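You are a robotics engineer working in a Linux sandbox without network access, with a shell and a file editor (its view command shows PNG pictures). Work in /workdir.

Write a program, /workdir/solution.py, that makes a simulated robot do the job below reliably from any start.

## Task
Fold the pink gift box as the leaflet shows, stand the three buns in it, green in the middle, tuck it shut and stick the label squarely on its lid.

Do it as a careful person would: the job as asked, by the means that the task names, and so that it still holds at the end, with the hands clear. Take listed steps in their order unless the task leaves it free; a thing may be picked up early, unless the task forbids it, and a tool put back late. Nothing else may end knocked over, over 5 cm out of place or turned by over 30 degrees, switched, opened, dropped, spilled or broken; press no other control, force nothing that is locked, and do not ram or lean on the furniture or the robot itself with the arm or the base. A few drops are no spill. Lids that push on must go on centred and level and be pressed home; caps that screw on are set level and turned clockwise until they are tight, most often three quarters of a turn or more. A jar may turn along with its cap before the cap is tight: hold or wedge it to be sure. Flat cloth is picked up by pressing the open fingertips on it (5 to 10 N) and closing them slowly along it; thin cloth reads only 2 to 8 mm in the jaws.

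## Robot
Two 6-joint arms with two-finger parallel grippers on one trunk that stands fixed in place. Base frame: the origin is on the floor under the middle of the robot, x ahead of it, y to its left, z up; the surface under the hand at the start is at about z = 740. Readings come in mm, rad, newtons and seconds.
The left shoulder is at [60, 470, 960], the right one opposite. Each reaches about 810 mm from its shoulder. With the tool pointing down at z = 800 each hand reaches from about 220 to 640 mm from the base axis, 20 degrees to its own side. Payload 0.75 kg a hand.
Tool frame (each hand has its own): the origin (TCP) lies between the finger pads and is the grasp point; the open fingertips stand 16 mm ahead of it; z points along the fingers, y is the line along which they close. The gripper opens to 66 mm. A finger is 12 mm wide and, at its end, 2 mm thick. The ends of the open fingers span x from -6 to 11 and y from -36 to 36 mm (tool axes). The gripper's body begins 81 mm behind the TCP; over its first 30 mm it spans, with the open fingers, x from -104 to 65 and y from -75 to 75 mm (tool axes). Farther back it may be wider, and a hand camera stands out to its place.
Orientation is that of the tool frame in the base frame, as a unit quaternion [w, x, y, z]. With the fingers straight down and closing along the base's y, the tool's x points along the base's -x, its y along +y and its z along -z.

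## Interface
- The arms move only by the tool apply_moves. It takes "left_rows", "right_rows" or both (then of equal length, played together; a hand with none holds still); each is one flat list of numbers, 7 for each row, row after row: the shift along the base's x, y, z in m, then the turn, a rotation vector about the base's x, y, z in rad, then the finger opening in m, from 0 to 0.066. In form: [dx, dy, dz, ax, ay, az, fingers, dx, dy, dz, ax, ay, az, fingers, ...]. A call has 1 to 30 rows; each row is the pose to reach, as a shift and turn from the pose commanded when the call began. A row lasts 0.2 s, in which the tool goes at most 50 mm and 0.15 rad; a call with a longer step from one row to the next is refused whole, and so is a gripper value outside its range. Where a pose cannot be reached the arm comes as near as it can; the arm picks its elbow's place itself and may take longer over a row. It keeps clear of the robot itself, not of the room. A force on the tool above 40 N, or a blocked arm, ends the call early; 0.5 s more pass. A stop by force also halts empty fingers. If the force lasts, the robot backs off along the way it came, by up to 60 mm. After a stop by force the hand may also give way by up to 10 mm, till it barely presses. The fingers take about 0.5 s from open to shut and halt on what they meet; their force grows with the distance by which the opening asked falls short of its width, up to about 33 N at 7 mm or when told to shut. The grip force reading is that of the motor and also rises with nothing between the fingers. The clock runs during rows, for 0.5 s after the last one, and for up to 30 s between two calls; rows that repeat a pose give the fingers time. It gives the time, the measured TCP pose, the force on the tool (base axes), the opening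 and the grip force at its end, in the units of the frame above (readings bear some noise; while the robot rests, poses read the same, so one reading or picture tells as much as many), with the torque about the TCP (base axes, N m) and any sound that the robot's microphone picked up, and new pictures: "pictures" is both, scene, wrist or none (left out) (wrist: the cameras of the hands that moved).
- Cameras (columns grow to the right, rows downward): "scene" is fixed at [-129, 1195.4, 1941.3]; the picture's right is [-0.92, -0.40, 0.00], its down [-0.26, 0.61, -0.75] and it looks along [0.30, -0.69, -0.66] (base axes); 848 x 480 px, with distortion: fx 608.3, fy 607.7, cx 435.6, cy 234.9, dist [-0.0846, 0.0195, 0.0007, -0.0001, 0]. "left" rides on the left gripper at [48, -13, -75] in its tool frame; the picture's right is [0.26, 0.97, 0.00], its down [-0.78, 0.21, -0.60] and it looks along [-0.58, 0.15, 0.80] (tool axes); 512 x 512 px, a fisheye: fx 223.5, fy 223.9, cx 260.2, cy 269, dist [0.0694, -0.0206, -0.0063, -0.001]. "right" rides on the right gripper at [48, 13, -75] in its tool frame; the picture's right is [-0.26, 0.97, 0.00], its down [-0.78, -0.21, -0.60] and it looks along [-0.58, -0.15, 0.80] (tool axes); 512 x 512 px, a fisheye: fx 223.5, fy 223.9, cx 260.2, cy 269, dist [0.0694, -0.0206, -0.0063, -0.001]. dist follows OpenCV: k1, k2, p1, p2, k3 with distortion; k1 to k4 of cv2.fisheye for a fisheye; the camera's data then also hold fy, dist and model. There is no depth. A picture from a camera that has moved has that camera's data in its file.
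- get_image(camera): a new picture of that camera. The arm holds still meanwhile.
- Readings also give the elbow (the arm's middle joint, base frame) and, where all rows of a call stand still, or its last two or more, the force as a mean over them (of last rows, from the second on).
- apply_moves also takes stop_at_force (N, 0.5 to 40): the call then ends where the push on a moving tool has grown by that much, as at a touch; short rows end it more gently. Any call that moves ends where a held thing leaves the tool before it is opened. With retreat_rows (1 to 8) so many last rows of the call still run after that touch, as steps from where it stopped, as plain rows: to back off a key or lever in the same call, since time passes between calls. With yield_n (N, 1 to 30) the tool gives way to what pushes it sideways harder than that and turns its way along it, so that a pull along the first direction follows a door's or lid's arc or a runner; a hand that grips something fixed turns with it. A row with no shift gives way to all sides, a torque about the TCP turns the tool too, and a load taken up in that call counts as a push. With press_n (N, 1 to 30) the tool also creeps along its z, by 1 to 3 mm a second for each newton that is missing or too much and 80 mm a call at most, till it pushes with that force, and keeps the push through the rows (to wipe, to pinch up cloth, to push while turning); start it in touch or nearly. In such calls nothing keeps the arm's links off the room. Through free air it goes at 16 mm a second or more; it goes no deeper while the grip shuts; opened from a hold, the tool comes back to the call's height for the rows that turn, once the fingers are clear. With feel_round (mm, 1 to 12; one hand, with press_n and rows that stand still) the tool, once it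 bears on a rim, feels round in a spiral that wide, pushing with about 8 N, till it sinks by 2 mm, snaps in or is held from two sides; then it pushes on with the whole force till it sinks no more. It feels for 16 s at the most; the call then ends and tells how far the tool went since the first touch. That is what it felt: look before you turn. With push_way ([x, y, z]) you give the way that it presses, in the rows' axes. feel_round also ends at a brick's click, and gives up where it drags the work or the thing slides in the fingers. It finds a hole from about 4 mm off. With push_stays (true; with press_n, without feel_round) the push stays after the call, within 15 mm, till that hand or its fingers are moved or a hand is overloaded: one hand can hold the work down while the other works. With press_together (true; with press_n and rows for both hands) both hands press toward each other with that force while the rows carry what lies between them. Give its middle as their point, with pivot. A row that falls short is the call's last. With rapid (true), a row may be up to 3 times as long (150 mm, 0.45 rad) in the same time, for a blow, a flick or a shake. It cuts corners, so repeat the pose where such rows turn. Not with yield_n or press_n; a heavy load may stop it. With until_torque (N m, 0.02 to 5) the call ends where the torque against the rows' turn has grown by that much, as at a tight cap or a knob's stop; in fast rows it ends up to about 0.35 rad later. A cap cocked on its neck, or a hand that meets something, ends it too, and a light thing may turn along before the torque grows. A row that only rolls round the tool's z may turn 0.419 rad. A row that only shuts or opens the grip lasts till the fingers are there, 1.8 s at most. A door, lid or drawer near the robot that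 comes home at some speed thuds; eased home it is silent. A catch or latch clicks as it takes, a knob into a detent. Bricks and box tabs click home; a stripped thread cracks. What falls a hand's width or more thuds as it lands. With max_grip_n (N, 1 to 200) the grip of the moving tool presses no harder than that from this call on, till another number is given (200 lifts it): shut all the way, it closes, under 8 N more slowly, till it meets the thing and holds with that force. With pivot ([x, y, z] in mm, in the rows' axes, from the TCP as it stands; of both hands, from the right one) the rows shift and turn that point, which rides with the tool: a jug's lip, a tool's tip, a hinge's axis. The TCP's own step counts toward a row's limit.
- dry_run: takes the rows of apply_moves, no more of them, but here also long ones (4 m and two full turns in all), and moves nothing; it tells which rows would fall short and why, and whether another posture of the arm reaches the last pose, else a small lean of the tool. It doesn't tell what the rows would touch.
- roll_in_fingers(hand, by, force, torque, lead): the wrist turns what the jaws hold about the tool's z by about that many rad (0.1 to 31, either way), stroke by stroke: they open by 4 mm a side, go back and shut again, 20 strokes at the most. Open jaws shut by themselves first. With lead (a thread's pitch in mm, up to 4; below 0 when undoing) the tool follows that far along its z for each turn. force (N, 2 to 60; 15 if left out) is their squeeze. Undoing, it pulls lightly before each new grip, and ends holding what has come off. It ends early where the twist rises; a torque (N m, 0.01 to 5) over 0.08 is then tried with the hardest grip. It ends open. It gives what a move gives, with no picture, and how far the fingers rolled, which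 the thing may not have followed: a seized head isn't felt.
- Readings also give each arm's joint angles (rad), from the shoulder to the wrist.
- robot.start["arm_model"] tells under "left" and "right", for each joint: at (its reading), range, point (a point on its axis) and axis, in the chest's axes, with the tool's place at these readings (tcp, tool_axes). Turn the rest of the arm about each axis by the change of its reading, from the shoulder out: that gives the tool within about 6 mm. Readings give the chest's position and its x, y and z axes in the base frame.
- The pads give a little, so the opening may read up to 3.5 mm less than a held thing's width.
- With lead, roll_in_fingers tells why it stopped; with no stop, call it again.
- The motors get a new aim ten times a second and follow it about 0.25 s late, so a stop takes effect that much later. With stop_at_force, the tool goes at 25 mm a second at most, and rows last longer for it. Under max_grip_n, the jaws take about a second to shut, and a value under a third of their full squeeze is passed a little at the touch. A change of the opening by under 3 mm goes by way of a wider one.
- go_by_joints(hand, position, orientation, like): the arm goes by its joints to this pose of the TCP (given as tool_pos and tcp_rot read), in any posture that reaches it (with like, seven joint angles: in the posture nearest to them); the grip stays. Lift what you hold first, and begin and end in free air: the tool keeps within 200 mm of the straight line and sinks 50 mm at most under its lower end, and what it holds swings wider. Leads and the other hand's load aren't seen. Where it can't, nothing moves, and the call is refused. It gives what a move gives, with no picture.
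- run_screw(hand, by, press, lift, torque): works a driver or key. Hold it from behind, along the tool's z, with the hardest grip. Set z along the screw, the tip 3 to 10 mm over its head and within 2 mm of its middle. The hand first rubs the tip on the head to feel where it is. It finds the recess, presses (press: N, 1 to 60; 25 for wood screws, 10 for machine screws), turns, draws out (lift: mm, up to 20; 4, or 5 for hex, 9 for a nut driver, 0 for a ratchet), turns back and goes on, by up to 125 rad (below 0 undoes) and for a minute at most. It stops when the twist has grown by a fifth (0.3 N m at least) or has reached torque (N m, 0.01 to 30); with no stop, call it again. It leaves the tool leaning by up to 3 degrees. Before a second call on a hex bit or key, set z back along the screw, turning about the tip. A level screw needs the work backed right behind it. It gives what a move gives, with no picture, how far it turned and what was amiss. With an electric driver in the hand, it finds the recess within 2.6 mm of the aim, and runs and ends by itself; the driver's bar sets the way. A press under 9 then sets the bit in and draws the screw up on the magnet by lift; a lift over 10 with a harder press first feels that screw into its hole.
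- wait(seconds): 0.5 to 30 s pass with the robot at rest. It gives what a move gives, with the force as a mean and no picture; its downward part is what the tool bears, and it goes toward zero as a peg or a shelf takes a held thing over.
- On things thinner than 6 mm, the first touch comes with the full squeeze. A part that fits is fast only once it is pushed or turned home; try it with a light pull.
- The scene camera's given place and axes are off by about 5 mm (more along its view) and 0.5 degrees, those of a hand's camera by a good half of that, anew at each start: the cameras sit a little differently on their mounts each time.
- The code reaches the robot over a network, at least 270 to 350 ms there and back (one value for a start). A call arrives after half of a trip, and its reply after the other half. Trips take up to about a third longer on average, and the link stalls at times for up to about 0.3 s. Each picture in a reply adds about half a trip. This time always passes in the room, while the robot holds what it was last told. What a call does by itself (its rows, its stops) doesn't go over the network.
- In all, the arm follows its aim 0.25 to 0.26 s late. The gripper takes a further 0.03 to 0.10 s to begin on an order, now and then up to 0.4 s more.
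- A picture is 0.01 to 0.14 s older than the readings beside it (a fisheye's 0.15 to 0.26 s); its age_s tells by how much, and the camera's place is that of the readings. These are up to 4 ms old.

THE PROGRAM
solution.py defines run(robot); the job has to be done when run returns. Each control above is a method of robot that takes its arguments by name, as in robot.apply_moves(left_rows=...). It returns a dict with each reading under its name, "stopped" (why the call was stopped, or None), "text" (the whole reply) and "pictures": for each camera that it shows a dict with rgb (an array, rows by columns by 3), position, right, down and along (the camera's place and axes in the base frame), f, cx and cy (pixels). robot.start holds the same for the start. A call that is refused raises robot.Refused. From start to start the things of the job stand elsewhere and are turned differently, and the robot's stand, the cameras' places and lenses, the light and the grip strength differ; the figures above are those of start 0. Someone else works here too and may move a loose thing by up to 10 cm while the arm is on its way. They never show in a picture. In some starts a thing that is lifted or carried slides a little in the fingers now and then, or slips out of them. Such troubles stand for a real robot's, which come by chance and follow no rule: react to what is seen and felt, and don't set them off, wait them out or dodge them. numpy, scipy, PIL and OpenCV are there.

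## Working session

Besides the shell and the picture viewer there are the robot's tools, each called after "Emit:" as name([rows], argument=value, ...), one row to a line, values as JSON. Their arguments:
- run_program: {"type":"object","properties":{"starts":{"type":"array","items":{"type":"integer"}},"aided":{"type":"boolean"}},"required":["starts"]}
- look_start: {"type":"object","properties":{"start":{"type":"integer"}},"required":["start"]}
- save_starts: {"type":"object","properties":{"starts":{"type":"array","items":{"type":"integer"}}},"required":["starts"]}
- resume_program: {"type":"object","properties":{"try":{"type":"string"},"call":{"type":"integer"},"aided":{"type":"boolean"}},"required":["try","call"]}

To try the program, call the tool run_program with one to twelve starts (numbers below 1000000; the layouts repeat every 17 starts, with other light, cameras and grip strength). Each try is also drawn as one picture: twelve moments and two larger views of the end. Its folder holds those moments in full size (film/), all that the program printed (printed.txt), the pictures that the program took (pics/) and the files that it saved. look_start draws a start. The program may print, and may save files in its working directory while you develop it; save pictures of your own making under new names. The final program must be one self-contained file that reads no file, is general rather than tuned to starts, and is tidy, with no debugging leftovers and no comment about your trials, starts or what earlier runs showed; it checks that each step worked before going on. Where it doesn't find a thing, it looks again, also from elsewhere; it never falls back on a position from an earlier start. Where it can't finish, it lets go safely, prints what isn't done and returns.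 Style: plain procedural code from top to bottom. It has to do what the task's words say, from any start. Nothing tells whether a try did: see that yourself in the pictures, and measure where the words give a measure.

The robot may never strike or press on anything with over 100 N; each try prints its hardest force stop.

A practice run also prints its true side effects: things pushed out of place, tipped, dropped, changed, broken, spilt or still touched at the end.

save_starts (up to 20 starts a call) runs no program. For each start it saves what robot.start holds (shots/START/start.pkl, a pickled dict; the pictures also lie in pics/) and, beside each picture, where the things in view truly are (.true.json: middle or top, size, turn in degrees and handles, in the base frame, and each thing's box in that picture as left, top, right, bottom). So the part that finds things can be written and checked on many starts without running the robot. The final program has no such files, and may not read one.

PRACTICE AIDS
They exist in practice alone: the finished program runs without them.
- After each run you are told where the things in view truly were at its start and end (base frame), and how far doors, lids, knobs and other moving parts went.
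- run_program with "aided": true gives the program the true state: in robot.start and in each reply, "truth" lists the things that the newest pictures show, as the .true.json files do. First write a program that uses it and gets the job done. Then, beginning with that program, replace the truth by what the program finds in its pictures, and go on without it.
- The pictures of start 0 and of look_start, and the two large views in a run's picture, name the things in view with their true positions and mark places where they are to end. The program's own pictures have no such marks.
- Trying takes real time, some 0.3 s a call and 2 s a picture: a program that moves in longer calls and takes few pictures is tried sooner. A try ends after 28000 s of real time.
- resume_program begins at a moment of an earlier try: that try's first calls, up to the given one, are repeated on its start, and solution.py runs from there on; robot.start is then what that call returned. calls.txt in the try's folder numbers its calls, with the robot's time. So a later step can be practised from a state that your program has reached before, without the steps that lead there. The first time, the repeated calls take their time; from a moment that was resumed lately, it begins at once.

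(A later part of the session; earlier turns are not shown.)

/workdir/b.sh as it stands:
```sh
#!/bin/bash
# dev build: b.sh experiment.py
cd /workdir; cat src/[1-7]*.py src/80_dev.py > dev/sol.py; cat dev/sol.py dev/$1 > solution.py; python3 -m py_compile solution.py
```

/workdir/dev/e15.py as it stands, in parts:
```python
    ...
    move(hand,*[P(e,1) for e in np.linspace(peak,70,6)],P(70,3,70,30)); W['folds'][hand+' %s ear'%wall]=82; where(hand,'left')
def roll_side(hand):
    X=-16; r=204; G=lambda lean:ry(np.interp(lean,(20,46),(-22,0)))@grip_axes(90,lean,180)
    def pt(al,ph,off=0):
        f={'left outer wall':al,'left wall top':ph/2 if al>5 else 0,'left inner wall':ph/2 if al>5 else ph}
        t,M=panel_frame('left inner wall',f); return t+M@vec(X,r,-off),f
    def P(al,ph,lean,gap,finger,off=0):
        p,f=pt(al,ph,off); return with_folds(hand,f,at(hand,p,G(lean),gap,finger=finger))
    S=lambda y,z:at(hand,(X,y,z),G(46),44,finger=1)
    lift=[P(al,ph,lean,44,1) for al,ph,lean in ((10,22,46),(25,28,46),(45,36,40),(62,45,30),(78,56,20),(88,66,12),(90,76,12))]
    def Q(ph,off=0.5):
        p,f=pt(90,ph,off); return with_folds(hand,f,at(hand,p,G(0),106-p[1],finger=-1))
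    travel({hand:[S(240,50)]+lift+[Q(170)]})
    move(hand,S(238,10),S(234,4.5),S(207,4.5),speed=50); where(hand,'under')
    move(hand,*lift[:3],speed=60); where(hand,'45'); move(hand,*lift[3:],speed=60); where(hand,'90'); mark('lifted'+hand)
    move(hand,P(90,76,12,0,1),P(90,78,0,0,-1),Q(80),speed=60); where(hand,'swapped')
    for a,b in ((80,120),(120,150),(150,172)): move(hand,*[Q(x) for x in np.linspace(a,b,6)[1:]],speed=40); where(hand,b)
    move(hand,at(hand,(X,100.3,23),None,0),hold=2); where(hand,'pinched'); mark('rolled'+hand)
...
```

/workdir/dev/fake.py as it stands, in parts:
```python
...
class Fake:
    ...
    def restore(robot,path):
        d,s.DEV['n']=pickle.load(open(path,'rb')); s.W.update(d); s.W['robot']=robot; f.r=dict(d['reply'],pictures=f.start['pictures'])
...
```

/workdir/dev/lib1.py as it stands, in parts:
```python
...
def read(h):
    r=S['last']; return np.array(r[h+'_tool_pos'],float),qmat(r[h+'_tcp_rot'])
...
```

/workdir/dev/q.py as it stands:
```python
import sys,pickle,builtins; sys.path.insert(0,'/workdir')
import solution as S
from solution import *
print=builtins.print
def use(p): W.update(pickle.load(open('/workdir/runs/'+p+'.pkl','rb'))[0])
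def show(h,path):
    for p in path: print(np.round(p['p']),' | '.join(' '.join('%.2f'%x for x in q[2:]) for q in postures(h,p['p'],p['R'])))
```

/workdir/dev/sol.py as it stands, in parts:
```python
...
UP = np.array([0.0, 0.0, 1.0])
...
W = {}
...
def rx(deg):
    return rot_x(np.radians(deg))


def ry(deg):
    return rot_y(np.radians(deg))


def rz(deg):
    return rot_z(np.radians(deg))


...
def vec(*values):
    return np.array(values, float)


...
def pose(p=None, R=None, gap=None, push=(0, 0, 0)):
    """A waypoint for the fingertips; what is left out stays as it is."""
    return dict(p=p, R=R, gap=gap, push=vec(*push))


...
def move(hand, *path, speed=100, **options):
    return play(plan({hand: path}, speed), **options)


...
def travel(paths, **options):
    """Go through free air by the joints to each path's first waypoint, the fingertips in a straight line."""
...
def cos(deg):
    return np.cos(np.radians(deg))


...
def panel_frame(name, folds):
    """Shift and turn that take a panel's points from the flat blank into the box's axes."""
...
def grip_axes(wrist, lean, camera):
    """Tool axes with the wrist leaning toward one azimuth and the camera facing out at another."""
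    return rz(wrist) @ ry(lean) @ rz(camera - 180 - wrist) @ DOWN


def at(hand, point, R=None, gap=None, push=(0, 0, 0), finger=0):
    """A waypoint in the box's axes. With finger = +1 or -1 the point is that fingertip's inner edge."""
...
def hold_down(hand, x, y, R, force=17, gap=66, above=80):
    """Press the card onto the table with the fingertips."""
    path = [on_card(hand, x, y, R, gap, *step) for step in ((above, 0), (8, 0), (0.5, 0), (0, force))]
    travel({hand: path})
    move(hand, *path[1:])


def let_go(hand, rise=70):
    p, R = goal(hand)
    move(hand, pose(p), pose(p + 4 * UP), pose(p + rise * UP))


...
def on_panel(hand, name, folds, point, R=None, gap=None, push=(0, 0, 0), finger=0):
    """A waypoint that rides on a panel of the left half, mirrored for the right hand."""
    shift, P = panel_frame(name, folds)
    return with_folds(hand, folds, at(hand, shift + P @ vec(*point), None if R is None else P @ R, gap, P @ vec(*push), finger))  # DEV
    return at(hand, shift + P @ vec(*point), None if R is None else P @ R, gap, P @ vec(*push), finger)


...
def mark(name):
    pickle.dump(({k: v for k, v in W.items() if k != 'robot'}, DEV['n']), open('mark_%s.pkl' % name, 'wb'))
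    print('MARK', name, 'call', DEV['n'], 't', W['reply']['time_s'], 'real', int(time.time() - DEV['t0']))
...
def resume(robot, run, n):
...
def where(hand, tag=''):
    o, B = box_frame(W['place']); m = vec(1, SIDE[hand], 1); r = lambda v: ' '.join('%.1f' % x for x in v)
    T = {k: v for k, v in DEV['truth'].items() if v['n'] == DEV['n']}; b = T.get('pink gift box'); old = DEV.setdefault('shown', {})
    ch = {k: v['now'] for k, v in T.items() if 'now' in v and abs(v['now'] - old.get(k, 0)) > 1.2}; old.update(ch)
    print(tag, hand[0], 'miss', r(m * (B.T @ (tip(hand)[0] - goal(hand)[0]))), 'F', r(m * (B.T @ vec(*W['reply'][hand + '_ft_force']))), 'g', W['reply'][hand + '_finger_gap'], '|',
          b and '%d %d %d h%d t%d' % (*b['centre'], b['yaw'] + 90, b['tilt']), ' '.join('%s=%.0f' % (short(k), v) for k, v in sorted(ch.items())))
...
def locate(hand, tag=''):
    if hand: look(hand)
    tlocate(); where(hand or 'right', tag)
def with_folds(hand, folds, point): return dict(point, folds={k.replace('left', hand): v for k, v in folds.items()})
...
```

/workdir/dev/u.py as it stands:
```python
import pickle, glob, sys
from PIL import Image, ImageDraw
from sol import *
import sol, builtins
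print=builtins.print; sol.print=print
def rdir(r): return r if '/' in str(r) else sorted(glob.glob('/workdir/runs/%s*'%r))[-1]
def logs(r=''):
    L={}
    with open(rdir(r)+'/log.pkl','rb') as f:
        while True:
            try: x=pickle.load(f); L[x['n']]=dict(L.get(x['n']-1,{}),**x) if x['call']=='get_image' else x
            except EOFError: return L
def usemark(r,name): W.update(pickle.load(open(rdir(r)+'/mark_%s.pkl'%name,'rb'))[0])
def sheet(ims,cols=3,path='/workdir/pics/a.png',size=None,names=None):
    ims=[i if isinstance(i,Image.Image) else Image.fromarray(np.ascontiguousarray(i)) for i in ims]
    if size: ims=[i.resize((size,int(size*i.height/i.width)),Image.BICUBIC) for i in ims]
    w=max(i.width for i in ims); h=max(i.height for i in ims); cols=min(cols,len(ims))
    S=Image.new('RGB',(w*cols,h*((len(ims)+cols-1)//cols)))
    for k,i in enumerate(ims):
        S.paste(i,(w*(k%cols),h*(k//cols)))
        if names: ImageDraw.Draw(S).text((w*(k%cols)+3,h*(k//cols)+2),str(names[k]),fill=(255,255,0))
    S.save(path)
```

```bash
cd /workdir && cat $(ls -d runs/* | tail -1)/log.txt
```

```text
[83] Traceback (most recent call last):
  File "solution.py", line 769, in run
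    try: dev(Spy(robot))
         ~~~^^^^^^^^^^^^
  File "solution.py", line 850, in dev
    resume(robot,'020',83); W['folds']['left inner wall']=17; move('left',at('left',(-20,215,90),grip_axes(90,25,0))); locate('left'); mark('pry3')
                                                              ~~~~^^^^^^^^^^^^^^^^^^^^^^^^^^^^^^^^^^^^^^^^^^^^^^^^^^^
  File "solution.py", line 277, in move
    return play(plan({hand: path}, speed), **options)
                ~~~~^^^^^^^^^^^^^^^^^^^^^
  File "solution.py", line 269, in plan
    raise Trouble("the %s hand cannot reach %s" % (hand, np.round(p0 + (p - p0) * t)))
<run_path>.Trouble: the left hand cannot reach [345. 228. 830.]

[83] real 22
```

```bash
cd /workdir && sed -i "s/(-20,215,90),grip_axes(90,25,0)/(-20,250,100),grip_axes(90,0,10)/" dev/e15.py && ./b.sh e15.py && python3 dev/fake.py | cut -c1-200 | sed -n '1,3p;$p'
```

```text
  87 fold_ear:9<dev:2 17 rows: l LLW 2 (16 f+)
  89 fold_ear:11<dev:2 10 rows: l LLW 3 (0 f+)
  91 fold_ear:9<dev:2 17 rows: l q4 19 (4); l plate 8 (4 rail); l LFE -5 (6 f+)
fake ok 105 calls 55 s [366.6  12.8   0.4]
```

Emit:
resume_program(try="020_start9", call=83, aided=true)

```text
start 9: the program ran to its end; ended at 355 s after 19 calls; force stops 0; side effects: gift box right roll is still touched; gift box left side is still touched; gift box left inner is still touched; picture: runs/022_start9/film.png
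truly, at the start (base frame, mm): pink gift box middle [351.0, 5.0, 741.0], turned -90.0 degrees; purple cased bun middle [291.0, 362.0, 759.0], turned -103.0 degrees; green cased bun middle [383.0, 335.0, 759.0], turned -61.0 degrees; purple cased bun middle [547.0, 235.0, 759.0], turned 18.0 degrees; order label middle [438.0, -392.0, 815.0], turned -74.0 degrees; pink gift box right outer wall middle [351.0, -127.0, 741.0], turned to -0.0 degrees (shut 90.0, open 0.0); pink gift box right front ear middle [272.0, -117.0, 741.0], turned to -0.0 degrees (shut 90.0, open 0.0); pink gift box right wall top middle [351.0, -160.0, 741.0], turned to -0.0 degrees (shut 90.0, open 0.0); pink gift box right back ear middle [430.0, -117.0, 741.0], turned to 0.0 degrees (shut 90.0, open 0.0); pink gift box front wall middle [271.0, 5.0, 741.0], turned to 0.0 degrees (shut 90.0, open 0.0); pink gift box right inner wall middle [351.0, -191.0, 741.0], turned to -0.0 degrees (shut 90.0, open 0.0); pink gift box back wall middle [432.0, 5.0, 741.0], turned to -0.0 degrees (shut 90.0, open 0.0); pink gift box right lid wing middle [511.0, -108.0, 741.0], turned to 0.0 degrees (shut 90.0, open 0.0); pink gift box lid middle [510.0, 5.0, 741.0], turned to -0.0 degrees (shut 90.0, open 0.0); pink gift box left inner wall middle [351.0, 202.0, 741.0], turned to -0.0 degrees (shut 90.0, open 0.0); pink gift box left outer wall middle [351.0, 138.0, 741.0], turned to -0.0 degrees (shut 90.0, open 0.0)
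truly, at the end (base frame, mm): pink gift box middle [375.0, 4.0, 741.0], turned -91.0 degrees; purple cased bun middle [291.0, 362.0, 759.0], turned -103.0 degrees; green cased bun middle [392.0, 324.0, 759.0], turned -54.0 degrees; purple cased bun middle [547.0, 235.0, 759.0], turned 18.0 degrees; order label middle [438.0, -392.0, 815.0], turned -74.0 degrees; pink gift box right wall top middle [373.0, -161.0, 741.0], turned to -0.3 degrees (shut 90.0, open 0.0); pink gift box left front ear middle [334.0, 104.0, 776.0], turned to 90.0 degrees (shut 90.0, open 0.0); pink gift box left wall top middle [377.0, 107.0, 803.0], turned to -5.4 degrees (shut 90.0, open 0.0); pink gift box left outer wall middle [377.0, 107.0, 771.0], turned to 90.4 degrees (shut 90.0, open 0.0); pink gift box right inner wall middle [373.0, -193.0, 742.0], turned to 1.4 degrees (shut 90.0, open 0.0); pink gift box right outer wall middle [374.0, -129.0, 741.0], turned to -0.0 degrees (shut 90.0, open 0.0); pink gift box left inner wall middle [377.0, 111.0, 834.0], turned to -1.9 degrees (shut 90.0, open 0.0); pink gift box left back ear middle [420.0, 103.0, 776.0], turned to 90.0 degrees (shut 90.0, open 0.0); pink gift box right front ear middle [310.0, -118.0, 766.0], turned to -0.7 degrees (shut 90.0, open 0.0); pink gift box right back ear middle [436.0, -120.0, 767.0], turned to 2.2 degrees (shut 90.0, open 0.0); pink gift box front wall middle [312.0, 5.0, 768.0], turned to 65.4 degrees (shut 90.0, open 0.0)
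truly, parts that move: pink gift box right outer wall turns from 90 (shut) to 0 (open) degrees: -0 at the start, -0.1 to 2.6 on the way, -0 at the end; pink gift box right front ear turns from 90 (shut) to 0 (open) degrees: -0 at the start, -1.3 to -0 on the way, -0.7 at the end; pink gift box right wall top turns from 90 (shut) to 0 (open) degrees: -0 at the start, -0.4 to 9.3 on the way, -0.3 at the end; pink gift box right back ear turns from 90 (shut) to 0 (open) degrees: 0 at the start, 0 to 2.2 on the way, 2.2 at the end; pink gift box front wall turns from 90 (shut) to 0 (open) degrees: 0 at the start, 0 to 70.5 on the way, 65.4 at the end; pink gift box right inner wall turns from 90 (shut) to 0 (open) degrees: -0 at the start, -0 to 2.2 on the way, 1.4 at the end; pink gift box back wall turns from 90 (shut) to 0 (open) degrees: -0 at the start, -0 to 79.8 on the way, 79.2 at the end; pink gift box right lid wing turns from 90 (shut) to 0 (open) degrees: 0 at the start, -1.3 to 0 on the way, -1.2 at the end
Traceback (most recent call last):
  File "solution.py", line 769, in run
    try: dev(Spy(robot))
         ~~~^^^^^^^^^^^^
  File "solution.py", line 852, in dev
    roll_side('left')
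    ~~~~~~~~~^^^^^^^^
  File "solution.py", line 847, in roll_side
    for a,b in ((80,120),(120,150),(150,172)): move(hand,*[Q(x) for x in np.linspace(a,b,6)[1:]],speed=40); where(hand,b)
                                               ~~~~^^^^^^^^^^^^^^^^^^^^^^^^^^^^^^^^^^^^^^^^^^^^^^^^^^^^^^^
  File "solution.py", line 277, in move
    return play(plan({hand: path}, speed), **options)
  File "solution.py", line 239, in play
    raise Trouble("the arm stopped: %s" % (reply["stopped"] or reply[short[0]]))
<run_path>.Trouble: the arm stopped: stopped in row 5 (left hand): the held thing left the tool; the commanded pose is now the measured one
```

```bash
cd /workdir && cat $(ls -d runs/* | tail -1)/log.txt
```

```text
[85]  l miss 1.7 -0.2 0.6 F 2.5 -3.2 -0.8 g 66.0 | 371 9 742 h0 t0 BW=84 FW=74 LFE=-6 LIW=17 RFE=-1 RLW=-1
[85] MARK pry3 call 85 t 300.2 real 5
[87] ear l miss 3.3 2.1 -0.1 F 0.5 0.6 1.7 g 0.0 | 370 8 742 h0 t0 BW=80 LBE=142
[89] left l miss 0.3 -0.1 -1.1 F 3.2 -1.3 -2.9 g 0.0 | 370 8 742 h0 t0 LBE=80
[91] ear l miss -5.7 -2.3 -1.8 F -2.6 3.0 2.6 g 0.0 | 370 8 742 h0 t0 FW=70 LFE=144
[93] left l miss 0.4 -1.4 0.4 F 2.1 -2.7 -2.0 g 0.0 | 370 8 742 h0 t0 LFE=85
[94]  l miss 0.4 -1.4 0.4 F 2.1 -2.7 -2.0 g 0.0 | 370 8 742 h0 t0 
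[94] MARK ears call 94 t 332.9 real 34
[96] under l miss -1.5 1.3 -1.3 F -3.3 2.1 2.7 g 43.8 | 370 8 742 h0 t0 
[97] 45 l miss 1.1 2.7 -1.5 F -0.6 2.3 -3.1 g 43.9 | 370 4 778 h0 t14 LIW=21 LOW=7 LWT=3 RIW=2 ROW=3 RWT=9
[98] 90 l miss 9.3 22.4 -9.0 F -5.7 17.8 3.7 g 45.6 | 372 7 759 h0 t7 BW=68 FW=68 LBE=148 LFE=146 LIW=5 LOW=105 LWT=0 RBE=2 RWT=4
[98] MARK liftedleft call 98 t 345.6 real 44
[99] swapped l miss 0.4 -0.8 -1.3 F 2.9 -4.4 -2.4 g 41.5 | 375 4 750 h-1 t4 BW=64 FW=66 LBE=86 LFE=86 LIW=2 LOW=83 LWT=-5 RWT=1
[100] 120 l miss 1.0 0.6 -0.0 F 0.7 0.5 1.6 g 40.8 | 375 4 742 h-1 t0 LIW=4 LOW=84 LWT=-4 ROW=-0
[101] 150 l miss 1.4 -1.9 3.0 F -2.2 -1.3 11.0 g 28.9 | 375 4 741 h-1 t0 LBE=87 RWT=-0
[102] apply_moves {'stopped': 'stopped in row 5 (left hand): the held thing left the tool; the commanded pose is now the measured one', 'stopped in row 5 (left hand)': 'the held thing left the tool; the commanded pose is now the measured one'}
[102] Traceback (most recent call last):
  File "solution.py", line 769, in run
    try: dev(Spy(robot))
         ~~~^^^^^^^^^^^^
  File "solution.py", line 852, in dev
    roll_side('left')
    ~~~~~~~~~^^^^^^^^
  File "solution.py", line 847, in roll_side
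    for a,b in ((80,120),(120,150),(150,172)): move(hand,*[Q(x) for x in np.linspace(a,b,6)[1:]],speed=40); where(hand,b)
                                               ~~~~^^^^^^^^^^^^^^^^^^^^^^^^^^^^^^^^^^^^^^^^^^^^^^^^^^^^^^^
  File "solution.py", line 277, in move
    return play(plan({hand: path}, speed), **options)
  File "solution.py", line 239, in play
    raise Trouble("the arm stopped: %s" % (reply["stopped"] or reply[short[0]]))
<run_path>.Trouble: the arm stopped: stopped in row 5 (left hand): the held thing left the tool; the commanded pose is now the measured one

[102] real 53
```

```bash
cd /workdir && python3 - <<'EOF'
s=open('dev/e15.py').read()
a=s.index("    resume(robot"); b=s.index("    roll_side('left')\n")
s=s[:a]+"""    restore(robot,'/workdir/runs/022_start9/mark_ears.pkl')
    let_go('right',110); travel({'right':[at('right',(-40,200,120),grip_axes(0,0,20),0)]})
    hold_down('right',-5,40,ry(-12)@grip_axes(90,20,0),12,0,100); locate('left'); mark('floor')
"""+s[b:]
s=s.replace("(20,46)","(18,38)").replace("G(46)","G(38)").replace("(10,22,46),(25,28,46),(45,36,40)","(10,22,42),(25,28,46),(45,36,40)").replace("S(207,4.5)","S(210,4.5)")
open('dev/e15.py','w').write(s)
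EOF
./b.sh e15.py && python3 dev/fake.py | cut -c1-200
```

```text
  95 let_go:2<dev:2 12 rows: r feeder 7 (0 eye)
  96 travel:29<dev:2 25 rows: r q4 3 (9)
  101 roll_side:12<dev:4 9 rows: l LIW -3 (8 f+)
  102 roll_side:13<dev:4 10 rows: l LIW -6 (2 f+)
  103 roll_side:13<dev:4 9 rows: hands 11 (8 f-/rail)
  105 roll_side:15<dev:4 5 rows: hands 12 (4 rail/rail); l LFE 0 (4 f+)
  106 roll_side:15<dev:4 5 rows: hands 12 (1 rail/rail); l LFE 0 (2 f+)
  107 roll_side:15<dev:4 5 rows: hands 14 (0 rail/rail); l LFE 0 (3 f+)
  108 roll_side:16<dev:4 1 rows: hands 18 (0 rail/rail); l LFE -6 (0 f+)
  109 dev:5 6 rows: hands 18 (0 rail/rail)
fake ok 110 calls 37 s [366.6  11.8   0.4]
```

```bash
cd /workdir && sed -i "s/-5,40,ry(-12)@grip_axes(90,20,0),12/-5,50,ry(-12)@grip_axes(90,22,0),14/" dev/e15.py && ./b.sh e15.py && python3 dev/fake.py | tail -3
```

```text
  107 roll_side:15<dev:4 5 rows: l LFE 0 (3 f+)
  108 roll_side:16<dev:4 1 rows: l LFE -6 (0 f+)
fake ok 110 calls 37 s [366.6  11.8   0.4]
```

Emit:
resume_program(try="022_start9", call=94, aided=true)

```text
start 9: the program ran to its end; ended at 369 s after 13 calls; force stops 1, the hardest at 44 N; side effects: gift box is still touched; gift box left inner is still touched; picture: runs/023_start9/film.png
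truly, at the start (base frame, mm): pink gift box middle [351.0, 5.0, 741.0], turned -90.0 degrees; purple cased bun middle [291.0, 362.0, 759.0], turned -103.0 degrees; green cased bun middle [383.0, 335.0, 759.0], turned -61.0 degrees; purple cased bun middle [547.0, 235.0, 759.0], turned 18.0 degrees; order label middle [438.0, -392.0, 815.0], turned -74.0 degrees; pink gift box right outer wall middle [351.0, -127.0, 741.0], turned to -0.0 degrees (shut 90.0, open 0.0); pink gift box right front ear middle [272.0, -117.0, 741.0], turned to -0.0 degrees (shut 90.0, open 0.0); pink gift box right wall top middle [351.0, -160.0, 741.0], turned to -0.0 degrees (shut 90.0, open 0.0); pink gift box right back ear middle [430.0, -117.0, 741.0], turned to 0.0 degrees (shut 90.0, open 0.0); pink gift box front wall middle [271.0, 5.0, 741.0], turned to 0.0 degrees (shut 90.0, open 0.0); pink gift box right inner wall middle [351.0, -191.0, 741.0], turned to -0.0 degrees (shut 90.0, open 0.0); pink gift box back wall middle [432.0, 5.0, 741.0], turned to -0.0 degrees (shut 90.0, open 0.0); pink gift box right lid wing middle [511.0, -108.0, 741.0], turned to 0.0 degrees (shut 90.0, open 0.0); pink gift box lid middle [510.0, 5.0, 741.0], turned to -0.0 degrees (shut 90.0, open 0.0); pink gift box left inner wall middle [351.0, 202.0, 741.0], turned to -0.0 degrees (shut 90.0, open 0.0); pink gift box left outer wall middle [351.0, 138.0, 741.0], turned to -0.0 degrees (shut 90.0, open 0.0)
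truly, at the end (base frame, mm): pink gift box middle [370.0, 7.0, 741.0], turned -90.0 degrees; purple cased bun middle [291.0, 362.0, 759.0], turned -103.0 degrees; green cased bun middle [383.0, 335.0, 759.0], turned -61.0 degrees; purple cased bun middle [547.0, 235.0, 759.0], turned 18.0 degrees; order label middle [438.0, -392.0, 815.0], turned -74.0 degrees; pink gift box left inner wall middle [370.0, 73.0, 793.0], turned to 39.1 degrees (shut 90.0, open 0.0); pink gift box left wall top middle [370.0, 103.0, 801.0], turned to 63.9 degrees (shut 90.0, open 0.0); pink gift box left front ear middle [324.0, 88.0, 771.0], turned to 148.5 degrees (shut 90.0, open 0.0); pink gift box left outer wall middle [370.0, 108.0, 771.0], turned to 94.3 degrees (shut 90.0, open 0.0); pink gift box front wall middle [312.0, 7.0, 770.0], turned to 78.4 degrees (shut 90.0, open 0.0); pink gift box left back ear middle [407.0, 96.0, 772.0], turned to 117.5 degrees (shut 90.0, open 0.0); pink gift box right outer wall middle [370.0, -126.0, 742.0], turned to 0.1 degrees (shut 90.0, open 0.0); pink gift box right front ear middle [312.0, -115.0, 768.0], turned to -1.3 degrees (shut 90.0, open 0.0); pink gift box back wall middle [427.0, 7.0, 770.0], turned to 78.8 degrees (shut 90.0, open 0.0); pink gift box right back ear middle [426.0, -115.0, 769.0], turned to 0.9 degrees (shut 90.0, open 0.0); pink gift box left lid wing middle [442.0, 120.0, 848.0], turned to 1.0 degrees (shut 90.0, open 0.0)
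truly, parts that move: pink gift box right outer wall turns from 90 (shut) to 0 (open) degrees: -0 at the start, -0.1 to 0.1 on the way, 0.1 at the end; pink gift box right front ear turns from 90 (shut) to 0 (open) degrees: -0 at the start, -1.3 to -0 on the way, -1.3 at the end; pink gift box right wall top turns from 90 (shut) to 0 (open) degrees: -0 at the start, -0.4 to -0 on the way, -0.1 at the end; pink gift box right back ear turns from 90 (shut) to 0 (open) degrees: 0 at the start, 0 to 0.9 on the way, 0.9 at the end; pink gift box front wall turns from 90 (shut) to 0 (open) degrees: 0 at the start, 0 to 80.4 on the way, 78.4 at the end; pink gift box right inner wall turns from 90 (shut) to 0 (open) degrees: -0 at the start, -0 to 0.5 on the way, 0.5 at the end; pink gift box back wall turns from 90 (shut) to 0 (open) degrees: -0 at the start, -0 to 79.8 on the way, 78.8 at the end; pink gift box right lid wing turns from 90 (shut) to 0 (open) degrees: 0 at the start, -1.3 to 0 on the way, -1.2 at the end
Traceback (most recent call last):
  File "solution.py", line 769, in run
    try: dev(Spy(robot))
         ~~~^^^^^^^^^^^^
  File "solution.py", line 853, in dev
    roll_side('left')
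    ~~~~~~~~~^^^^^^^^
  File "solution.py", line 847, in roll_side
    for a,b in ((80,120),(120,150),(150,172)): move(hand,*[Q(x) for x in np.linspace(a,b,6)[1:]],speed=40); where(hand,b)
                                               ~~~~^^^^^^^^^^^^^^^^^^^^^^^^^^^^^^^^^^^^^^^^^^^^^^^^^^^^^^^
  File "solution.py", line 277, in move
    return play(plan({hand: path}, speed), **options)
  File "solution.py", line 239, in play
    raise Trouble("the arm stopped: %s" % (reply["stopped"] or reply[short[0]]))
<run_path>.Trouble: the arm stopped: stopped in row 4 (left hand): the force on the tool passed its limit at 44 N (the readings are from after the stop); the commanded pose is now the measured one
```

```bash
cd /workdir && cat $(ls -d runs/* | tail -1)/log.txt | grep '^\['| cut -c1-200
```

```text
[99]  l miss -0.5 -0.6 0.7 F 0.3 -0.7 -0.5 g 0.0 | 370 9 741 h0 t0 BW=79 FW=71 LBE=80 LFE=85 LIW=17 RFE=-1
[99] MARK floor call 99 t 347.8 real 41
[101] under l miss -0.7 0.7 -1.8 F -2.9 2.0 2.8 g 43.8 | 370 8 741 h0 t0 
[102] 45 l miss 1.0 2.2 -1.0 F -0.1 1.2 -2.7 g 43.9 | 370 8 741 h0 t0 LIW=34 LOW=40 LWT=10
[103] 90 l miss 1.5 2.2 0.4 F -2.8 6.1 4.1 g 44.0 | 370 7 741 h0 t0 LBE=108 LFE=100 LIW=42 LOW=94 LWT=31
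[103] MARK liftedleft call 103 t 360.4 real 52
[104] swapped l miss 0.2 -3.7 2.1 F 1.9 -4.4 -0.7 g 41.9 | 370 7 741 h0 t0 LBE=86 LFE=85 LIW=66 LOW=76
[105] 120 l miss 0.8 -10.5 18.9 F -5.5 1.9 21.7 g 40.3 | 370 7 741 h0 t0 LFE=106 LIW=48 LOW=80 LWT=58
[106] 150 l miss 0.7 -26.0 31.7 F -6.8 -1.8 30.7 g 27.9 | 370 7 741 h0 t0 FW=80 LBE=117 LFE=152 LIW=31 LOW=95 LWT=70
[107] apply_moves {'stopped': 'stopped in row 4 (left hand): the force on the tool passed its limit at 44 N (the readings are from after the stop); the commanded pose is now the measured one', 'stoppe
[107] Traceback (most recent call last):
[107] real 61
```

```bash
cd /workdir && python3 - <<'EOF'
s=open('dev/e15.py').read()
s=s[:s.index('def roll_side')]+'''def side_pose(hand,al,ph,lean,gap,finger,off=0,up=0):
    f={'left outer wall':al,'left wall top':ph*np.interp(ph,(22,100),(0.1,0.5))}; f['left inner wall']=ph-f['left wall top']
    t,M=panel_frame('left inner wall',f); p=t+M@vec(-14,204,-off)+UP*up
    R=ry(np.interp(lean,(18,38),(-20,0)))@grip_axes(90,lean,180)
    if gap<0: gap=min((-gap-p[1])/cos(lean),66)
    return with_folds(hand,f,at(hand,p,R,gap,finger=finger))
def lift_side(hand):
    S=lambda y,z:at(hand,(-14,y,z),grip_axes(90,38,180),44,finger=1)
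    lift=[side_pose(hand,al,ph,lean,44,1) for al,ph,lean in ((10,22,42),(25,28,46),(45,36,40),(62,45,30),(76,56,20),(84,70,12),(85,90,10))]
    travel({hand:[S(240,50)]+lift})
    move(hand,S(238,10),S(234,4.5),S(210,4.5),*lift,speed=60,hold=10); where(hand,'90')
    move(hand,*[side_pose(hand,al,ph,lean,44,1) for al,ph,lean in ((78,70,14),(62,52,22),(42,36,32))],side_pose(hand,42,36,32,44,1,8,45),speed=80); locate(hand,'rest'); mark('lifted'+hand)
def roll_side(hand):
    F=W['folds']; a0=F.get(hand+' outer wall',0); p0=F.get(hand+' wall top',0)+F[hand+' inner wall']
    if a0<20: a0,p0=45,38
    Q=lambda al,ph,lean,y,off=1,up=0:side_pose(hand,al,ph,lean,-y,-1,off,up)
    path=[Q(a0,p0,34,300,12,40),Q(a0,p0,34,300,10),Q(a0,p0,34,300,2),Q((a0+80)/2,(p0+66)/2,30,300,2),Q(80,66,24,135),Q(86,80,20,120),Q(86,95,15,112),Q(87,110,10,108)]
    travel({hand:path+[Q(89,170,0,106)]}); move(hand,*path[1:],speed=50); where(hand,110)
    move(hand,Q(87,125,4,107.5),Q(87,140,0,107.5,0.5),speed=30); where(hand,140)
    move(hand,Q(88,155,0,107,0),Q(89,168,0,106,0),speed=30); where(hand,168)
    move(hand,at(hand,(-14,100.3,24),None,0),hold=2); where(hand,'pinched'); mark('rolled'+hand)
def dev(robot):
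    restore(robot,'/workdir/runs/023_start9/mark_floor.pkl')
    lift_side('left'); roll_side('left')
    move('left',pose(gap=30),at('left',(-34,100,110))); locate('left')
'''
open('dev/e16.py','w').write(s)
EOF
./b.sh e16.py && python3 dev/fake.py | cut -c1-200
```

```text
  101 lift_side:4<dev:2 27 rows: l LIW -6 (9 f+)
  106 roll_side:5<dev:2 17 rows: l LFE 2 (16 f+)
  107 roll_side:6<dev:2 4 rows: l LFE 2 (1 f+)
  108 roll_side:7<dev:2 3 rows: l LFE 0 (2 f+)
  109 roll_side:8<dev:2 1 rows: l LFE -6 (0 f+)
fake ok 111 calls 28 s [366.6  12.8   0.4]
```

Emit:
resume_program(try="023_start9", call=99, aided=true)

```text
start 9: the program ran to its end; ended at 380 s after 12 calls; force stops 0; side effects: gift box is still touched; picture: runs/024_start9/film.png
truly, at the start (base frame, mm): pink gift box middle [351.0, 5.0, 741.0], turned -90.0 degrees; purple cased bun middle [291.0, 362.0, 759.0], turned -103.0 degrees; green cased bun middle [383.0, 335.0, 759.0], turned -61.0 degrees; purple cased bun middle [547.0, 235.0, 759.0], turned 18.0 degrees; order label middle [438.0, -392.0, 815.0], turned -74.0 degrees; pink gift box right outer wall middle [351.0, -127.0, 741.0], turned to -0.0 degrees (shut 90.0, open 0.0); pink gift box right front ear middle [272.0, -117.0, 741.0], turned to -0.0 degrees (shut 90.0, open 0.0); pink gift box right wall top middle [351.0, -160.0, 741.0], turned to -0.0 degrees (shut 90.0, open 0.0); pink gift box right back ear middle [430.0, -117.0, 741.0], turned to 0.0 degrees (shut 90.0, open 0.0); pink gift box front wall middle [271.0, 5.0, 741.0], turned to 0.0 degrees (shut 90.0, open 0.0); pink gift box right inner wall middle [351.0, -191.0, 741.0], turned to -0.0 degrees (shut 90.0, open 0.0); pink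 gift box back wall middle [432.0, 5.0, 741.0], turned to -0.0 degrees (shut 90.0, open 0.0); pink gift box right lid wing middle [511.0, -108.0, 741.0], turned to 0.0 degrees (shut 90.0, open 0.0); pink gift box lid middle [510.0, 5.0, 741.0], turned to -0.0 degrees (shut 90.0, open 0.0); pink gift box left inner wall middle [351.0, 202.0, 741.0], turned to -0.0 degrees (shut 90.0, open 0.0); pink gift box left outer wall middle [351.0, 138.0, 741.0], turned to -0.0 degrees (shut 90.0, open 0.0)
truly, at the end (base frame, mm): pink gift box middle [370.0, 6.0, 741.0], turned -90.0 degrees; purple cased bun middle [291.0, 362.0, 759.0], turned -103.0 degrees; green cased bun middle [383.0, 335.0, 759.0], turned -61.0 degrees; purple cased bun middle [547.0, 235.0, 759.0], turned 18.0 degrees; order label middle [438.0, -392.0, 815.0], turned -74.0 degrees; pink gift box left inner wall middle [370.0, 124.0, 811.0], turned to 61.9 degrees (shut 90.0, open 0.0); pink gift box front wall middle [309.0, 6.0, 769.0], turned to 71.0 degrees (shut 90.0, open 0.0); pink gift box right outer wall middle [370.0, -126.0, 742.0], turned to 0.1 degrees (shut 90.0, open 0.0); pink gift box right front ear middle [309.0, -116.0, 767.0], turned to -1.3 degrees (shut 90.0, open 0.0); pink gift box left front ear middle [331.0, 108.0, 775.0], turned to 84.7 degrees (shut 90.0, open 0.0); pink gift box back wall middle [427.0, 6.0, 770.0], turned to 78.4 degrees (shut 90.0, open 0.0); pink gift box left wall top middle [370.0, 146.0, 791.0], turned to 28.6 degrees (shut 90.0, open 0.0); pink gift box right back ear middle [426.0, -116.0, 769.0], turned to 0.9 degrees (shut 90.0, open 0.0); pink gift box left outer wall middle [370.0, 128.0, 764.0], turned to 51.7 degrees (shut 90.0, open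 0.0); pink gift box right wall top middle [370.0, -159.0, 742.0], turned to -0.1 degrees (shut 90.0, open 0.0); pink gift box left lid wing middle [443.0, 119.0, 848.0], turned to 1.0 degrees (shut 90.0, open 0.0)
truly, parts that move: pink gift box right outer wall turns from 90 (shut) to 0 (open) degrees: -0 at the start, -0 to 0.1 on the way, 0.1 at the end; pink gift box right front ear turns from 90 (shut) to 0 (open) degrees: -0 at the start, -1.3 to -0 on the way, -1.3 at the end; pink gift box right wall top turns from 90 (shut) to 0 (open) degrees: -0 at the start, -0.4 to -0 on the way, -0.1 at the end; pink gift box right back ear turns from 90 (shut) to 0 (open) degrees: 0 at the start, 0 to 0.9 on the way, 0.9 at the end; pink gift box front wall turns from 90 (shut) to 0 (open) degrees: 0 at the start, 0 to 71 on the way, 71 at the end; pink gift box right inner wall turns from 90 (shut) to 0 (open) degrees: -0 at the start, -0 to 0.5 on the way, 0.5 at the end; pink gift box back wall turns from 90 (shut) to 0 (open) degrees: -0 at the start, -0 to 79 on the way, 78.4 at the end; pink gift box right lid wing turns from 90 (shut) to 0 (open) degrees: 0 at the start, -1.3 to 0 on the way, -1.2 at the end
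```

```bash
cd /workdir && cat > l.sh <<'EOF'
#!/bin/bash
cd /workdir; n=$(ls runs | tail -1 | cut -c1-3); for d in runs/${1:-$n}_*; do echo "== $d"; grep '^\[' $d/log.txt | cut -c1-${2:-170}; done; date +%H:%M
EOF
chmod +x l.sh; ./l.sh
```

```text
== runs/024_start9
[102] 90 l miss 0.5 0.0 1.9 F -3.3 4.8 2.7 g 44.0 | 370 7 741 h0 t0 BW=79 FW=71 LBE=107 LFE=100 LIW=44 LOW=93 LWT=36 RFE=-1
[104] rest l miss -1.2 1.3 -0.7 F 0.2 -0.1 -2.3 g 43.7 | 370 7 741 h0 t0 LFE=85 LIW=22 LOW=50 LWT=17
[104] MARK liftedleft call 104 t 364.5 real 23
[106] 110 l miss 2.7 0.3 3.1 F -2.4 3.6 3.1 g 42.4 | 370 7 741 h0 t0 LBE=105 LFE=104 LIW=46 LOW=93 LWT=56
[107] 140 l miss 1.7 -1.8 2.0 F -1.8 1.8 4.2 g 30.5 | 370 7 741 h0 t0 LBE=89 LFE=92 LIW=88 LOW=90 LWT=53
[108] 168 l miss 2.5 -5.2 10.9 F -6.9 4.4 20.2 g 20.5 | 370 6 741 h0 t0 LBE=94 LFE=94 LIW=108 LOW=91 LWT=47
[109] pinched l miss 2.5 -5.6 12.3 F -0.2 -1.5 8.6 g 17.4 | 370 6 741 h0 t0 LBE=89 LFE=89 LIW=114 LOW=90 LWT=46
[109] MARK rolledleft call 109 t 375.9 real 36
[111]  l miss -0.2 1.0 -2.3 F -0.4 0.9 -2.0 g 30.2 | 370 6 741 h0 t0 LFE=85 LIW=62 LOW=52 LWT=29
[111] real 40
03:32
```

```bash
cd /workdir && ls runs/024_start9/film; python3 - <<'EOF'
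import sys; sys.path.insert(0,'dev')
from u import *
L=logs('024')
for n in (107,108,109):
    print(n,L[n]['left_grip_force'],[(t['name'][14:],t['centre'],t.get('size'),{k:v for k,v in t.items() if k not in('name','centre','size','box')}) for t in L[n]['truth'] if n==109 and 'left' in t['name'] and 'wall' in t['name']])
ims=[Image.open(f) for f in sorted(glob.glob('runs/024_start9/film/*'))[-4:-1]]; print(ims[0].size)
sheet([i.crop((330,170,560,400)) for i in ims],3,size=460)
EOF
```

```text
00_333s.png
01_333s.png
02_352s.png
03_352s.png
04_352s.png
05_352s.png
06_371s.png
07_371s.png
08_371s.png
09_371s.png
10_380s.png
11_380s.png
107 3.0 []
108 17.6 []
109 23.5 [('left wall top', [370.0, 108.0, 802.0], None, {'moves': 'turns', 'axis': [1.0, 0.0, 0.0], 'pivot': [370.0, 110.0, 799.0], 'now': 45.5, 'shut_open': [90.0, 0.0]}), ('left inner wall', [370.0, 95.0, 778.0], None, {'handles': [[370.0, 88.0, 758.0]], 'moves': 'turns', 'axis': [1.0, 0.0, 0.0], 'pivot': [370.0, 105.0, 804.0], 'now': 114.1, 'shut_open': [90.0, 0.0]}), ('left outer wall', [370.0, 110.0, 771.0], None, {'moves': 'turns', 'axis': [1.0, 0.0, 0.0], 'pivot': [370.0, 110.0, 741.0], 'now': 89.6, 'shut_open': [90.0, 0.0]})]
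(640, 400)
```

View /workdir/pics/a.png

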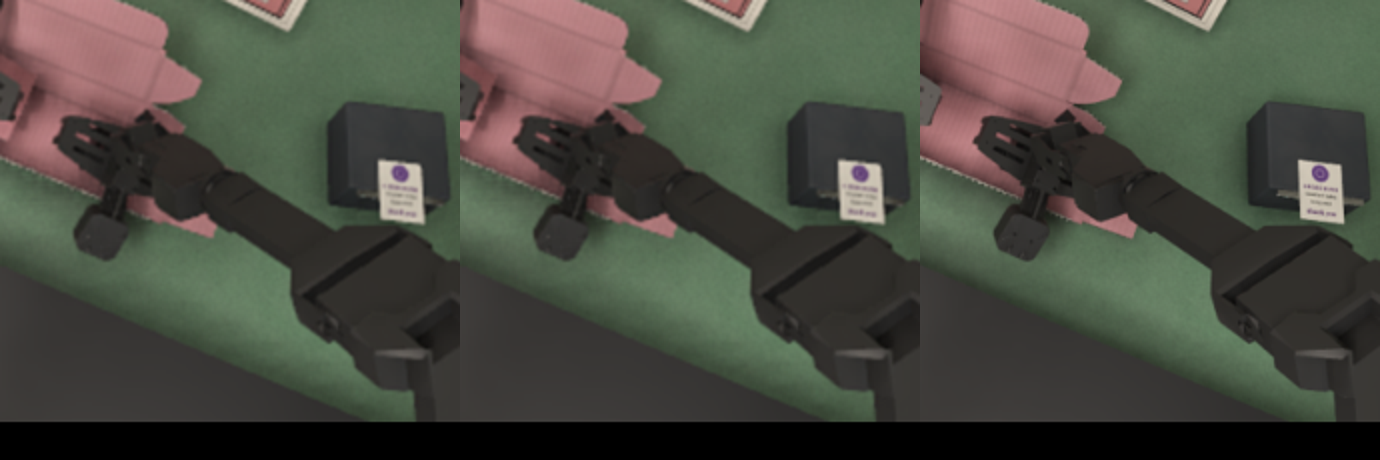

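```bash
cd /workdir
cat > dev/e17.py <<'EOF'
WAY={'back':1,'front':-1}
def wall_axes(wall,psi): return rz(-WAY[wall]*psi)@grip_axes(90,90,90+90*WAY[wall])
def ear_pose(hand,wall,a,e,gap=0,back=0,finger=0):
    sg=WAY[wall]; name='left %s ear'%wall
    return on_panel(hand,name,{wall+' wall':a,name:e},vec(sg*(74+.9*back),124+.6*back,1.45-2*finger),wall_axes(wall,38),gap,finger=finger*sg)
def deep(hand,wall,a,gap=0,back=0):
    t,P=panel_frame(wall+' wall',{wall+' wall':a}); p=t+P@vec(WAY[wall]*(100+back*.7),91+back*.75,1.45)
    T=rx(np.interp(a,(115,150),(0,11))); c=vec(0,-103.5,0)
    return with_folds(hand,{wall+' wall':a} if a<115 else {},at(hand,c+T@(p-c),T@P@wall_axes(wall,37),gap))
def under(hand,wall,x,y,z):
    sg=WAY[wall]; return at(hand,(sg*x,y,z),grip_axes(90-30*sg,33,90+80*sg),30,finger=sg)
EOF
./b.sh e17.py; cd dev; python3 - <<'EOF'
from q import *
use('017_start9/mark_pry2'); W['place']=vec(365,0,0); h='left'; w='front'
show(h,[under(h,w,78,150,5)]+[ear_pose(h,w,*x) for x in ((0,62),(22,50),(45,38),(70,15),(98,-4),(62,0))]+[deep(h,w,a) for a in (52,70,90,120,150)]+[deep(h,'back',a) for a in (135,150)])
EOF
```

```text
[288. 137. 753.] 2.33 2.89 0.20 1.37 | 2.33 -0.26 -0.21 -1.77
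[291. 111. 763.] 2.29 -2.10 0.57 0.27 | 2.29 1.04 -0.58 -2.88
[300. 115. 767.] 2.30 0.06 -0.25 -1.87
[308. 119. 768.] 2.23 1.87 0.40 2.75 | 2.23 -1.27 -0.41 -0.40
[312. 123. 765.] 2.24 -1.19 -0.70 -0.05
[315. 124. 764.] 2.19 1.86 0.76 -2.57 | 2.19 -1.29 -0.77 0.58
[303. 124. 761.] 2.41 2.69 0.87 2.57 | 2.41 -0.45 -0.89 -0.57
[284.  91. 780.] 2.42 2.99 0.94 2.35 | 2.42 -0.15 -0.95 -0.79
[297.  91. 787.] 2.33 2.53 0.71 2.89 | 2.33 -0.61 -0.72 -0.26
[314.  91. 790.] 2.17 1.91 0.70 -2.65 | 2.17 -1.23 -0.71 0.49
[338.  90. 789.] 1.84 1.39 1.00 -1.83 | 1.84 -1.75 -1.01 1.31
[356.  83. 802.] 1.51 1.20 1.31 -1.14 | 1.51 -1.94 -1.32 2.00
[382.  86. 797.] 2.19 2.78 0.66 2.31 | 2.19 -0.36 -0.67 -0.83
[374.  83. 802.] 2.23 -0.08 -0.78 -1.26
```

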